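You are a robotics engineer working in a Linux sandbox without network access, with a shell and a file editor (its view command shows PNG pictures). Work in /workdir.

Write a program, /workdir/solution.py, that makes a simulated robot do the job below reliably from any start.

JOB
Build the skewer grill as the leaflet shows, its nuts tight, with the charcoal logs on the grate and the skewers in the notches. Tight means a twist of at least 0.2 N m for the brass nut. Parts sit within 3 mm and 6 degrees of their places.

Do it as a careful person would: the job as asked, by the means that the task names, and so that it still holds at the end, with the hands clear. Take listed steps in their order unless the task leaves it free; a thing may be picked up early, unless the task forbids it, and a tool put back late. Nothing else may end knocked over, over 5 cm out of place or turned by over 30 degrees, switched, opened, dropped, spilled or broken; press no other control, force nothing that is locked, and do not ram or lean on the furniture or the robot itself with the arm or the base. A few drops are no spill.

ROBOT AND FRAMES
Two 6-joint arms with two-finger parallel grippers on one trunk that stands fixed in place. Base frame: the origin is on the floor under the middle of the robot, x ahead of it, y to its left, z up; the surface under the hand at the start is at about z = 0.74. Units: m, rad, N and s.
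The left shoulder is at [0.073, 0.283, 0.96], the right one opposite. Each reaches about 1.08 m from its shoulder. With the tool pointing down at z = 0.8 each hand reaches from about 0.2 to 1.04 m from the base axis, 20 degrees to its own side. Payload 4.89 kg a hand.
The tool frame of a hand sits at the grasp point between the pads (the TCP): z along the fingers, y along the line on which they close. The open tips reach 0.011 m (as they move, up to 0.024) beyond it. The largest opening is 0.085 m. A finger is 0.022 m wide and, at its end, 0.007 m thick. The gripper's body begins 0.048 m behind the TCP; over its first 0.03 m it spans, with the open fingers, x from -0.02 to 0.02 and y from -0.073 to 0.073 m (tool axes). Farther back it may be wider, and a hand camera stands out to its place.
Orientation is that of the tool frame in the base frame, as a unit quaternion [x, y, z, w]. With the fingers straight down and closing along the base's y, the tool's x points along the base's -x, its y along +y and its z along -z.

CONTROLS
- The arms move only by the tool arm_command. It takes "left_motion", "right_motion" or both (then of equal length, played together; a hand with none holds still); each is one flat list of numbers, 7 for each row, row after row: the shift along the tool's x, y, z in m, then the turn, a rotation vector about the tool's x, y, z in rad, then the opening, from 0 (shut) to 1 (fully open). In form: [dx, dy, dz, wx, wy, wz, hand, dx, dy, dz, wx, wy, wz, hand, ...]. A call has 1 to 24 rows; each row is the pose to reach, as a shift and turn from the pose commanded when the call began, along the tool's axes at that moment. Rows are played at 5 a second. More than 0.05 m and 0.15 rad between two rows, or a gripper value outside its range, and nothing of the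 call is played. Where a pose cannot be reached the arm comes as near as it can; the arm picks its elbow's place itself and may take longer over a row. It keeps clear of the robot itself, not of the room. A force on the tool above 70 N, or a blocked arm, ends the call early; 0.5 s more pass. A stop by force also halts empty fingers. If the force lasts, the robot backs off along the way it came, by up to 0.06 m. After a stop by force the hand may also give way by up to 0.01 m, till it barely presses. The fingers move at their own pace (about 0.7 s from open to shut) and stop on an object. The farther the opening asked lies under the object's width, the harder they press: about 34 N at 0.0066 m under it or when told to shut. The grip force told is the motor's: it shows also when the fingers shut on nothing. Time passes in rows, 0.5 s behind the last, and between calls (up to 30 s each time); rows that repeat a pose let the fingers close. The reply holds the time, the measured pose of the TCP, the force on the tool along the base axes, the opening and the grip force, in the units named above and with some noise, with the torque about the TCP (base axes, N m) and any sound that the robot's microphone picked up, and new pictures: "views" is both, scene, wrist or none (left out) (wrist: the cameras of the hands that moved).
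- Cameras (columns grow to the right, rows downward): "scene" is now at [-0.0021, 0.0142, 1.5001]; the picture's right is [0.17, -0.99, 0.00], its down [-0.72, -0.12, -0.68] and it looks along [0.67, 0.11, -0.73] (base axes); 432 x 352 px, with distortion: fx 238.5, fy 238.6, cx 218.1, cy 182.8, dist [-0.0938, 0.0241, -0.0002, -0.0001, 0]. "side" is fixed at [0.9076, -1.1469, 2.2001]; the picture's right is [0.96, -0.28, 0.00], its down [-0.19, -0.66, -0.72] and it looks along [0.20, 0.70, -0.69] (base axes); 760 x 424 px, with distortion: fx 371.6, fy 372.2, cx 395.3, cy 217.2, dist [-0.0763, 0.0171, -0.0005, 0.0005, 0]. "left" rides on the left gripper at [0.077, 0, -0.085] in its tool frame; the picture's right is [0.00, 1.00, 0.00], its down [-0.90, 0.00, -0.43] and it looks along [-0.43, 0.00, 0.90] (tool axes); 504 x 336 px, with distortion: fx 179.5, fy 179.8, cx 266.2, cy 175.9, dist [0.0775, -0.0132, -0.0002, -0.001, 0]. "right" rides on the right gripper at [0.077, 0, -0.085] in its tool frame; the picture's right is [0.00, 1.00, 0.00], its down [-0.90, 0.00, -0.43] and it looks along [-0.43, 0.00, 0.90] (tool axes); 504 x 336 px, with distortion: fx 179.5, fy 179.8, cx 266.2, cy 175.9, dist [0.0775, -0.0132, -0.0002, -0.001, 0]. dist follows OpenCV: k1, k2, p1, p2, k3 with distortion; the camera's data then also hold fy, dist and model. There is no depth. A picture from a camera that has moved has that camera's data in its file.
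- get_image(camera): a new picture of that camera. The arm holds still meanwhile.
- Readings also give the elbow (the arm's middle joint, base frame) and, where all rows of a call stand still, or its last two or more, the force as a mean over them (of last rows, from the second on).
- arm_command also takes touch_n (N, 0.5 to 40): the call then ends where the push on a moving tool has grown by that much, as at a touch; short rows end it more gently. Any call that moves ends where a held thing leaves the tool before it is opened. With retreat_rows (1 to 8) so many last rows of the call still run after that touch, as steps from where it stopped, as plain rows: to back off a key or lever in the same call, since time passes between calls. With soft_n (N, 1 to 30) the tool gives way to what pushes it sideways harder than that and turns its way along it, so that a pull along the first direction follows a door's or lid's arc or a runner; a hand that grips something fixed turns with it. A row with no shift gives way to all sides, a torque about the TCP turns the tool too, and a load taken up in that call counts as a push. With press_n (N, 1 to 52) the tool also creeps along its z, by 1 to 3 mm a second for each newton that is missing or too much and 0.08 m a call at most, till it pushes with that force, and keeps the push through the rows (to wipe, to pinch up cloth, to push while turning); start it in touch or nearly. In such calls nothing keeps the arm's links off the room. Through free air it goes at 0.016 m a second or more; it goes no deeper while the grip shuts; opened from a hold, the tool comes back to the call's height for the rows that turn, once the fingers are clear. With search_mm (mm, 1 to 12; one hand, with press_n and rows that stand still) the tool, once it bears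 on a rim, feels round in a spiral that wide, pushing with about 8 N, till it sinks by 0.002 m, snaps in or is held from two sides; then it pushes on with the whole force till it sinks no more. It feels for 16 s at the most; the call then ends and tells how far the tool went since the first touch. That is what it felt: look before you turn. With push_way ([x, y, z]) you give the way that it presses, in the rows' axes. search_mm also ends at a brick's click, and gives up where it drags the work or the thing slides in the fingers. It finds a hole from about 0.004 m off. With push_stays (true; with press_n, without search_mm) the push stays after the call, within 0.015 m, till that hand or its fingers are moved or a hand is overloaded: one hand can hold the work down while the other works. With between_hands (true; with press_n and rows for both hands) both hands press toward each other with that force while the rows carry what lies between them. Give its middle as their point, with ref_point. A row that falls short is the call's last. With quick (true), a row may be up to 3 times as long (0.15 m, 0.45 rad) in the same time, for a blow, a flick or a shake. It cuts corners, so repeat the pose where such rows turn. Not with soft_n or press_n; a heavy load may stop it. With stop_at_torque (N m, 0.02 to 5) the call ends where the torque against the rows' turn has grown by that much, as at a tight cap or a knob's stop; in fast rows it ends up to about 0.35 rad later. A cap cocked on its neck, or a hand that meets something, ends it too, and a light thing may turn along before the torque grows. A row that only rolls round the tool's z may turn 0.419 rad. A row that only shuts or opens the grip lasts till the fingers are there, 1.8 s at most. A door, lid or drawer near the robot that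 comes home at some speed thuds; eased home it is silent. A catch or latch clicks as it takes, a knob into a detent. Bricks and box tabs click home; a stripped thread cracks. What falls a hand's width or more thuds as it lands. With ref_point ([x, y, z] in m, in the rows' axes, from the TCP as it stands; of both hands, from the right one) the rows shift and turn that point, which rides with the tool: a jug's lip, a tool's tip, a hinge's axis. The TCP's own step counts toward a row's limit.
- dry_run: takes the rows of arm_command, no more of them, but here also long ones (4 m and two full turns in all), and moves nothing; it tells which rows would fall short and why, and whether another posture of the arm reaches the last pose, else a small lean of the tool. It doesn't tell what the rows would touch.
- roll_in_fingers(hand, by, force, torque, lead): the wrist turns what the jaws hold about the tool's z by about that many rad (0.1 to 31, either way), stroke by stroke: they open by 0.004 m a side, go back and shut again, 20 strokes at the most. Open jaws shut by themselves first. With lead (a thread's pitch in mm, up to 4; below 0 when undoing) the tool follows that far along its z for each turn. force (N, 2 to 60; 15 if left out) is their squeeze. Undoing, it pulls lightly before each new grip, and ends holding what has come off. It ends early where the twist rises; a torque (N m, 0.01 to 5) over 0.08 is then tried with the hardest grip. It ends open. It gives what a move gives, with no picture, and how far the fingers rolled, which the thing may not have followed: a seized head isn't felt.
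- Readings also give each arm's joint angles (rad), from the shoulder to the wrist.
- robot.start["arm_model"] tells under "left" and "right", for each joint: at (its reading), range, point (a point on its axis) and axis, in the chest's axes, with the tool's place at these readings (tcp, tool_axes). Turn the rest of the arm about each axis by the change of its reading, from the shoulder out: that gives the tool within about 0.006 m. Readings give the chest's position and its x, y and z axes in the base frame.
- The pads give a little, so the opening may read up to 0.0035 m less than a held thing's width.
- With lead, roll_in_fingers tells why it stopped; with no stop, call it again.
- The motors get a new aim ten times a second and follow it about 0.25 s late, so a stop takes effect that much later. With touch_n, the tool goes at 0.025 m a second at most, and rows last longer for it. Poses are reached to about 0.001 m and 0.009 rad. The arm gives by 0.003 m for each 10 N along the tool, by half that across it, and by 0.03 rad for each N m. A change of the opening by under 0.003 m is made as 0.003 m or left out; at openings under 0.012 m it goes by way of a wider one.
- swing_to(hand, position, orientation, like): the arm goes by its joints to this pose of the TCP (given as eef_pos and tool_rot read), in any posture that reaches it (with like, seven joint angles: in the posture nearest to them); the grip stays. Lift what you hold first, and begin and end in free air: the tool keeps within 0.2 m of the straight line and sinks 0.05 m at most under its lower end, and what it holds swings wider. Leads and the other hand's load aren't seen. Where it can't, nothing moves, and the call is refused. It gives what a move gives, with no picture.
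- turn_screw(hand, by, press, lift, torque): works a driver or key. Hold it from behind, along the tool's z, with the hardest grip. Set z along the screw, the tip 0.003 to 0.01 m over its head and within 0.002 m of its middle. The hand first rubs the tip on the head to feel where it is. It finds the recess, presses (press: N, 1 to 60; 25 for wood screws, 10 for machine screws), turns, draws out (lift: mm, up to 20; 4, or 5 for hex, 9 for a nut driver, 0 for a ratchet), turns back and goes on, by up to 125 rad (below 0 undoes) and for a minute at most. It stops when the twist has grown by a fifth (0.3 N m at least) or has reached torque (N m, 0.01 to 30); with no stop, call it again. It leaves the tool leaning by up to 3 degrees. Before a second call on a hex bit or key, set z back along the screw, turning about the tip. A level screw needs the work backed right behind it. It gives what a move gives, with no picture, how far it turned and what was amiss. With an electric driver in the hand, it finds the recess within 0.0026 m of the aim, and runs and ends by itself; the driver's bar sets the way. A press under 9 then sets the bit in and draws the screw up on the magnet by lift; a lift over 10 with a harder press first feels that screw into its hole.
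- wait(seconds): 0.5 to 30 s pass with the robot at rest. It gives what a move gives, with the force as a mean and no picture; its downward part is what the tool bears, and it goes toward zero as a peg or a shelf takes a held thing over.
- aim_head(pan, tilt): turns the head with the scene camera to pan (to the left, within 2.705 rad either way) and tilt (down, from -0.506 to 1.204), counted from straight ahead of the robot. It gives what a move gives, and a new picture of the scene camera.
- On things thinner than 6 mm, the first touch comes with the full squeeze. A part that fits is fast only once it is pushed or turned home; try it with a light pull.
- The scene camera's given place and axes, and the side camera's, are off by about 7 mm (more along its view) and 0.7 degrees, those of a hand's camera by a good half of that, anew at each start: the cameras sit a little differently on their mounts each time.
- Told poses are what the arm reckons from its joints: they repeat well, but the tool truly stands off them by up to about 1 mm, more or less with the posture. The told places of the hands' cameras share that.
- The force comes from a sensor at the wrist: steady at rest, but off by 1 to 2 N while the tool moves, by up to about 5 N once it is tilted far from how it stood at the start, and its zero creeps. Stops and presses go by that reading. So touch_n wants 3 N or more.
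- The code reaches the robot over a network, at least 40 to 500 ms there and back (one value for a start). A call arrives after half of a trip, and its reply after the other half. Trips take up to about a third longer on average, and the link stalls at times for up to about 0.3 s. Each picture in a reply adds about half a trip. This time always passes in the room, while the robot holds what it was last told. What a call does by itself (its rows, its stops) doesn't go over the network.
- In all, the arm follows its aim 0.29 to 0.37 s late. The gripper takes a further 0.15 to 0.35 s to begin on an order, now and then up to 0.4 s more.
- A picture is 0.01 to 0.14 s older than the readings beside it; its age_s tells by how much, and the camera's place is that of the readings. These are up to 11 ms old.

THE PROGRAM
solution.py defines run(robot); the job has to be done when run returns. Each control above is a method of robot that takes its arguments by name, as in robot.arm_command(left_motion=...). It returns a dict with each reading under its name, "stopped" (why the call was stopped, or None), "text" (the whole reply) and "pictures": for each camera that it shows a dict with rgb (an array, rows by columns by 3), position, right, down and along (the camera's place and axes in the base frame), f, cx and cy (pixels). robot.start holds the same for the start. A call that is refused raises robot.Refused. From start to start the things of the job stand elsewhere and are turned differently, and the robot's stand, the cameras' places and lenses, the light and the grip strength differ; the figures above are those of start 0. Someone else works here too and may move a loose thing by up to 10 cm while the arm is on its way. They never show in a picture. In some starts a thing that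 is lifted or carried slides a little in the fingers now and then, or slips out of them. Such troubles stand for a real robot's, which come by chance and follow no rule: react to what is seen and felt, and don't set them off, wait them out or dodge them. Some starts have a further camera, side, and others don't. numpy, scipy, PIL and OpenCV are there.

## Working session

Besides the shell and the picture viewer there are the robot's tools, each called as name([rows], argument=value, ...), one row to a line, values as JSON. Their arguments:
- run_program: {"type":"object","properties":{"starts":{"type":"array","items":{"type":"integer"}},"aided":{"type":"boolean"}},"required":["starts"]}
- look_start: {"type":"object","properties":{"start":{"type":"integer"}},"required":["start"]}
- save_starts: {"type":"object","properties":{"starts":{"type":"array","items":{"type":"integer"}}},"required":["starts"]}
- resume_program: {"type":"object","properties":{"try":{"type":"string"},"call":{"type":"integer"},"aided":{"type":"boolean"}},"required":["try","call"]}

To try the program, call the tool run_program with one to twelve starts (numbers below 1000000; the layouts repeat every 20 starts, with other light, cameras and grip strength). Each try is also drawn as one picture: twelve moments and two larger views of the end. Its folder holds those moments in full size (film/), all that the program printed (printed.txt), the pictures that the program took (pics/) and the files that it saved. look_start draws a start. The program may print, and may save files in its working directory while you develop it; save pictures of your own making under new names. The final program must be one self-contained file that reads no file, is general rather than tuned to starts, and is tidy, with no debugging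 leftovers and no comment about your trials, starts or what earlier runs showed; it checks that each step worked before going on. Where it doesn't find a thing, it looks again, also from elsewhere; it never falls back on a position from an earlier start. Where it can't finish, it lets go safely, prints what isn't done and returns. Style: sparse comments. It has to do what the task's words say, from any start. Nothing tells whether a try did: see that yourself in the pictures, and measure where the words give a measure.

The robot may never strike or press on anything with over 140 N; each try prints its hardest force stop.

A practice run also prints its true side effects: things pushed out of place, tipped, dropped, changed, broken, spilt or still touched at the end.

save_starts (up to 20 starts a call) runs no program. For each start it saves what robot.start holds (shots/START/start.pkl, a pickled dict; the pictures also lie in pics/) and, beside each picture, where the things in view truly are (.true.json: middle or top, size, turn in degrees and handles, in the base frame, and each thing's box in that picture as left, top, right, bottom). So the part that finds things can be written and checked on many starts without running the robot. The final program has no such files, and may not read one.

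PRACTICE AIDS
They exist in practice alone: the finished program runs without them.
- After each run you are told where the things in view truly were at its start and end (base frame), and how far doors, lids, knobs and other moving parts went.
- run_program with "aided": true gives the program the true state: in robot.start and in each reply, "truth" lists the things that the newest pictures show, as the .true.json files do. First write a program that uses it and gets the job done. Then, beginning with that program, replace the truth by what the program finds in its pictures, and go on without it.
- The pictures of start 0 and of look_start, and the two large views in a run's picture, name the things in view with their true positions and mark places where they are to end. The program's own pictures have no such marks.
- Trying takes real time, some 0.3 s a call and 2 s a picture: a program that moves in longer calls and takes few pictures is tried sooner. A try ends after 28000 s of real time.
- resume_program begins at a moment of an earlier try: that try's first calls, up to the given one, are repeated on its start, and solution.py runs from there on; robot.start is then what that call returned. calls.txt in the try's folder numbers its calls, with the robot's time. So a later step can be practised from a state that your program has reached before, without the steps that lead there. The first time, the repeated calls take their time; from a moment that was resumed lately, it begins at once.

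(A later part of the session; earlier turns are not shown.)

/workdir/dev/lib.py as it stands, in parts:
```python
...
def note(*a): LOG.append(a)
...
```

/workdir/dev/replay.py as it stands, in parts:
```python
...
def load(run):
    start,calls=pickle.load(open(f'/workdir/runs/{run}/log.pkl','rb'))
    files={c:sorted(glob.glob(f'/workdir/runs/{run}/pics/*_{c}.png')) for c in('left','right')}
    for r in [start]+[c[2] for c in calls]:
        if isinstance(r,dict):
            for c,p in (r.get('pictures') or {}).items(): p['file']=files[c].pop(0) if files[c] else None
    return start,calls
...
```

View /workdir/view/logs.png

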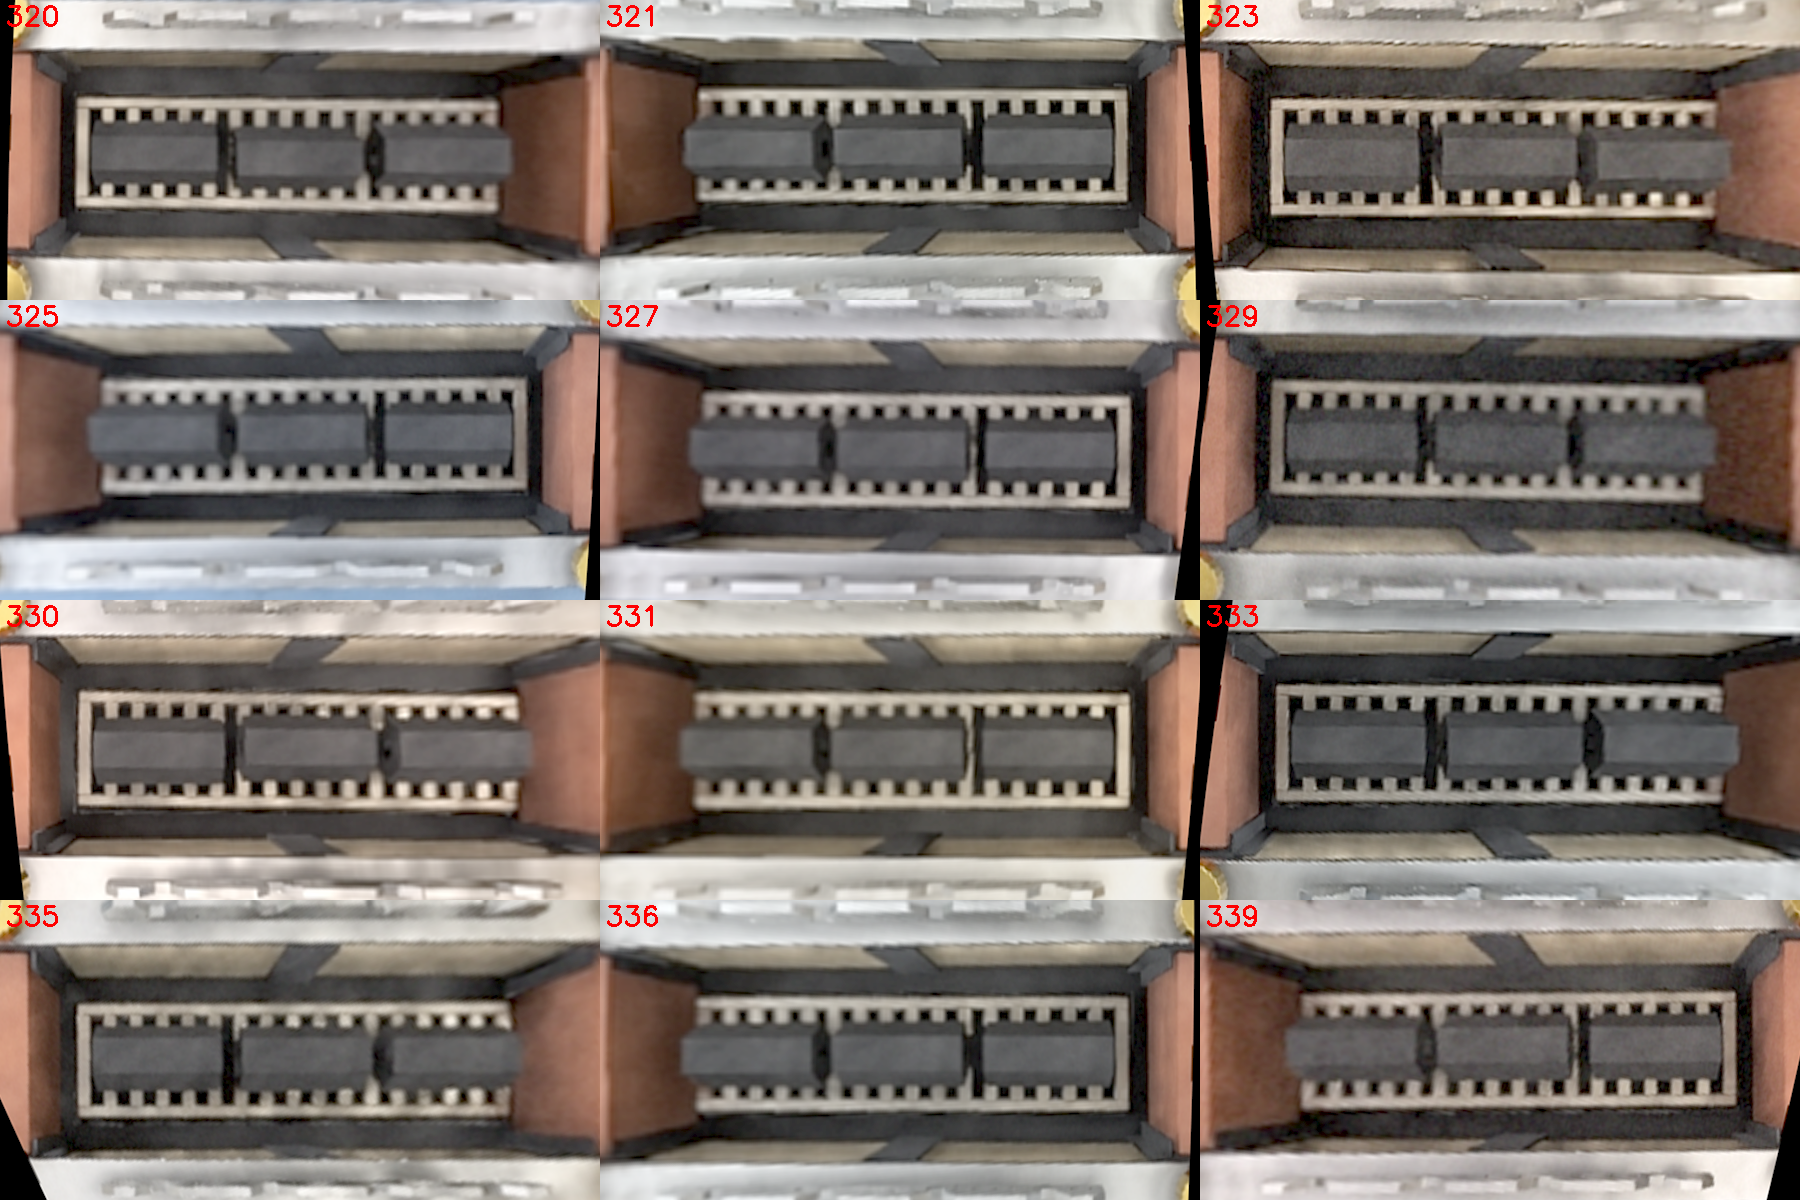

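View /workdir/runs/031_start327/film.png

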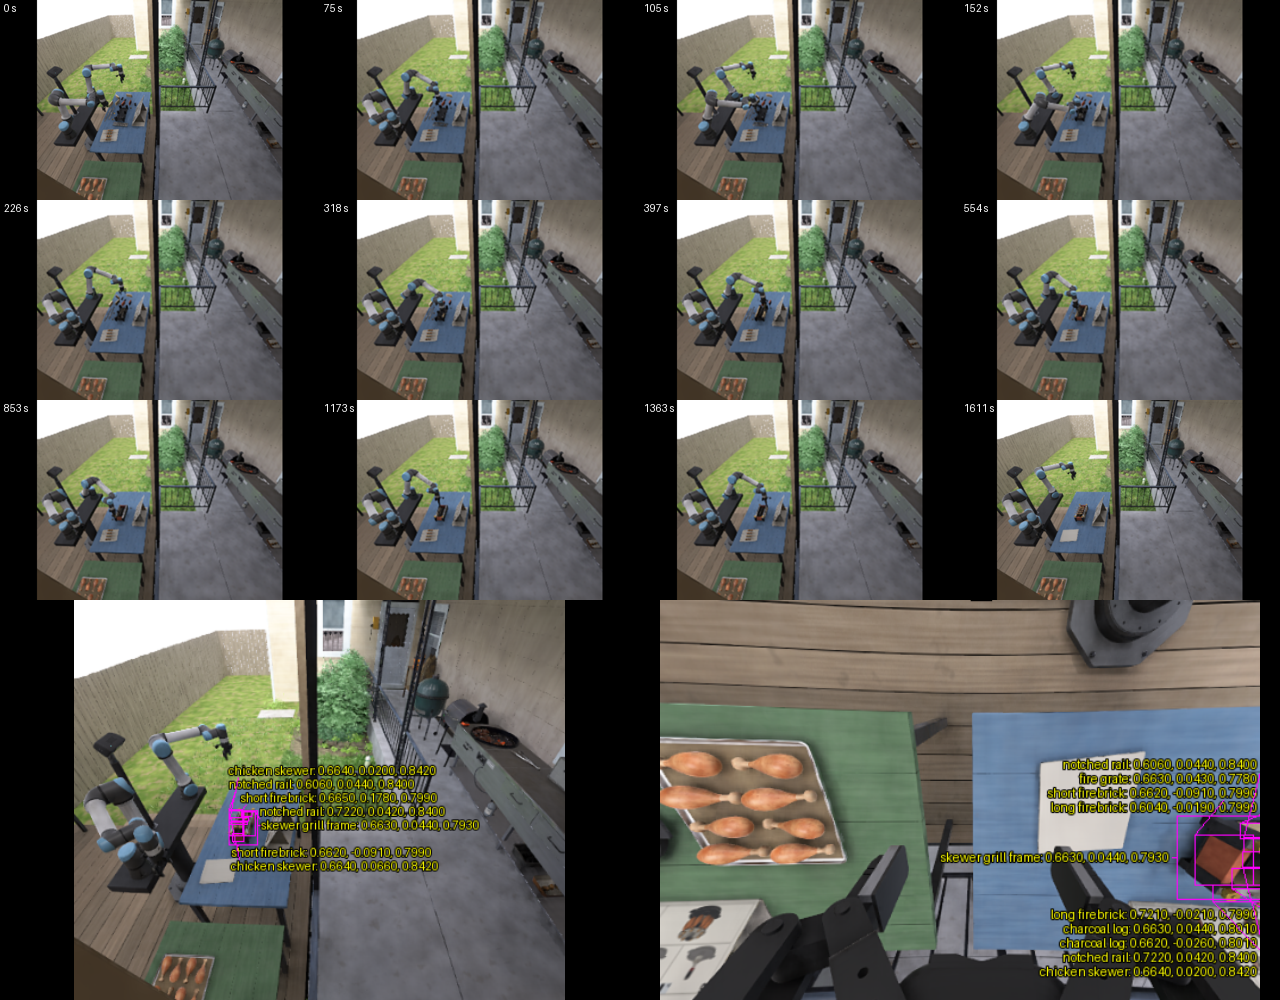

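```bash
cd /workdir; python3 - <<'E'
import glob,cv2,numpy as np,json
r='runs/031_start327'
ps=[p for p in sorted(glob.glob(r+'/pics/*.json'),key=lambda p:int(p.split('/')[-1].split('_')[0])) if ('left' in p or 'right' in p) and 'true' not in p]
for p in ps:
    n=int(p.split('/')[-1].split('_')[0])
    if 205<n<300: print(p.split('/')[-1],json.load(open(p))['position'])
E
```

```text
212_left.json [0.6544, -0.0224, 1.0541]
213_left.json [0.5999, 0.0686, 1.0546]
214_left.json [0.6992, 0.0998, 1.0545]
215_left.json [0.4296, 0.1224, 0.9835]
217_left.json [0.4301, 0.1209, 0.8855]
219_left.json [0.4331, 0.1177, 0.8553]
220_left.json [0.4331, 0.1177, 0.8553]
221_left.json [0.4337, 0.1186, 0.8852]
222_left.json [0.605, 0.1177, 0.9767]
223_left.json [0.6048, 0.1207, 0.9658]
229_left.json [0.6048, 0.1206, 0.9653]
236_left.json [0.6051, 0.1201, 0.9657]
242_left.json [0.6064, 0.1271, 0.9572]
246_left.json [0.6053, 0.1328, 0.9517]
252_left.json [0.6061, 0.1329, 0.952]
257_left.json [0.6064, 0.1332, 0.952]
264_left.json [0.606, 0.133, 0.9515]
271_left.json [0.6414, 0.3863, 1.054]
272_left.json [0.5628, 0.3165, 1.0546]
274_left.json [0.6486, 0.2549, 1.0544]
275_left.json [0.5921, -0.022, 1.0562]
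276_left.json [0.5438, 0.0697, 1.0543]
277_left.json [0.6445, 0.0975, 1.0544]
278_left.json [0.7001, 0.0993, 1.0548]
279_left.json [0.6001, 0.0689, 1.0542]
281_left.json [0.6533, -0.0215, 1.0545]
283_left.json [0.4724, 0.1643, 0.9847]
284_left.json [0.4729, 0.1645, 0.8859]
286_left.json [0.4728, 0.1635, 0.8561]
287_left.json [0.4733, 0.1628, 0.8568]
288_left.json [0.4734, 0.1629, 0.8864]
289_left.json [0.6047, 0.1214, 0.9773]
290_left.json [0.6055, 0.1198, 0.9684]
299_left.json [0.4791, 0.3187, 0.9841]
```

```bash
cd /workdir; python3 - <<'E'
import cv2,numpy as np
r='runs/031_start327/pics/'
ns=[220,221,222,223,229,236,242,246,264]
ims=[]
for n in ns:
    im=cv2.imread(f'{r}{n}_left.png'); cv2.putText(im,str(n),(5,25),0,0.9,(0,0,255),2); ims.append(cv2.resize(im,None,fx=1.2,fy=1.2))
cv2.imwrite('view/a.png',np.vstack([np.hstack(ims[i:i+3]) for i in range(0,9,3)]))
E
```

```text
(no output)
```

View /workdir/view/a.png

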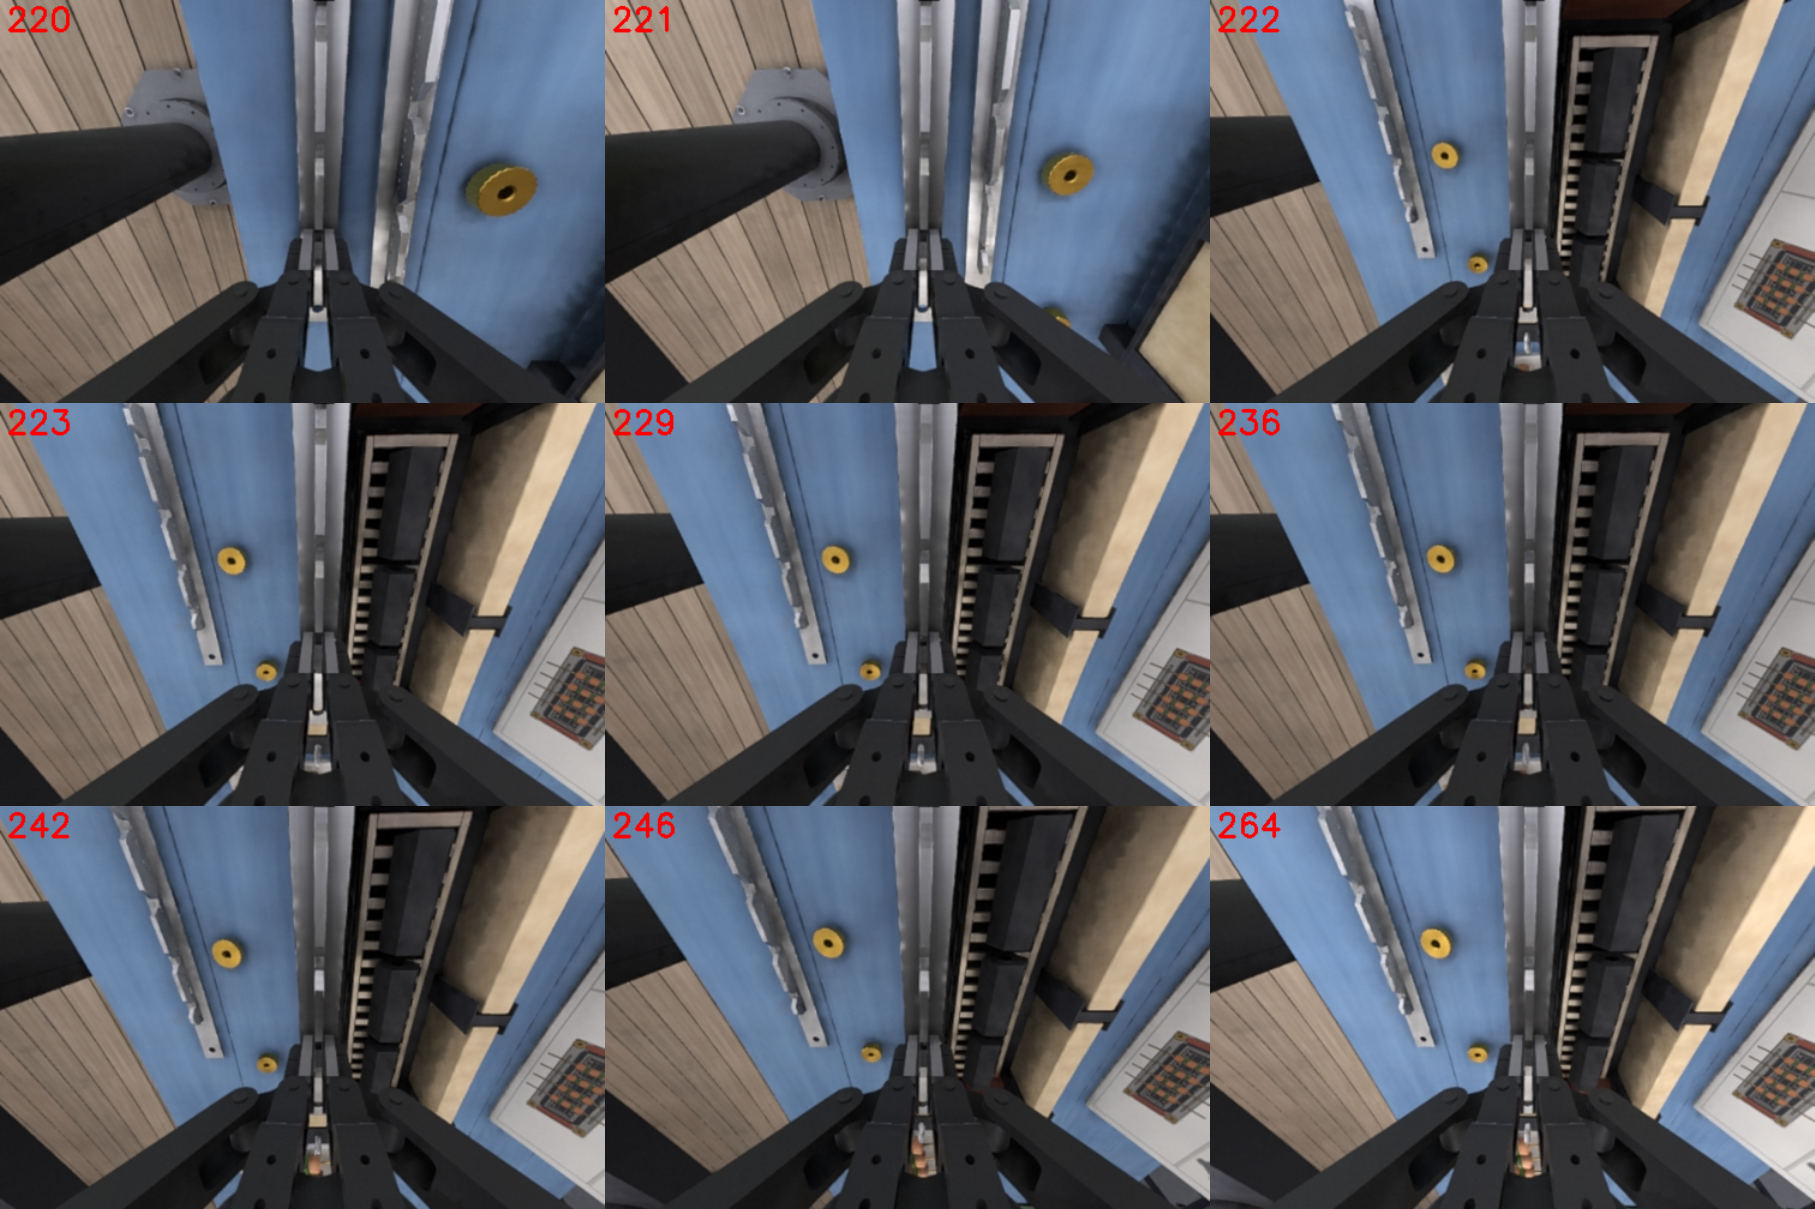

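```bash
cd /workdir; cmp solution.py runs/031_start339/solution.py && echo same; grep -c "DBG\|note(\|pickle\|open(\|truth" solution.py; cat runs/031_start*/printed.txt | sort | uniq -c
```

```text
same
0
      1 Looking again: the grate has slipped out of the fingers.
      1 Looking again: the log has slipped out of the fingers.
      2 Looking again: the log is not where it was.
      1 Looking again: the nut has slipped out of the fingers.
      1 Looking again: the nut is not where it was.
      1 Looking again: the rail does not go into its place.
      1 Looking again: the rail is not where it was.
      1 Looking again: the short brick has slipped out of the fingers.
     12 The grill is built.
```

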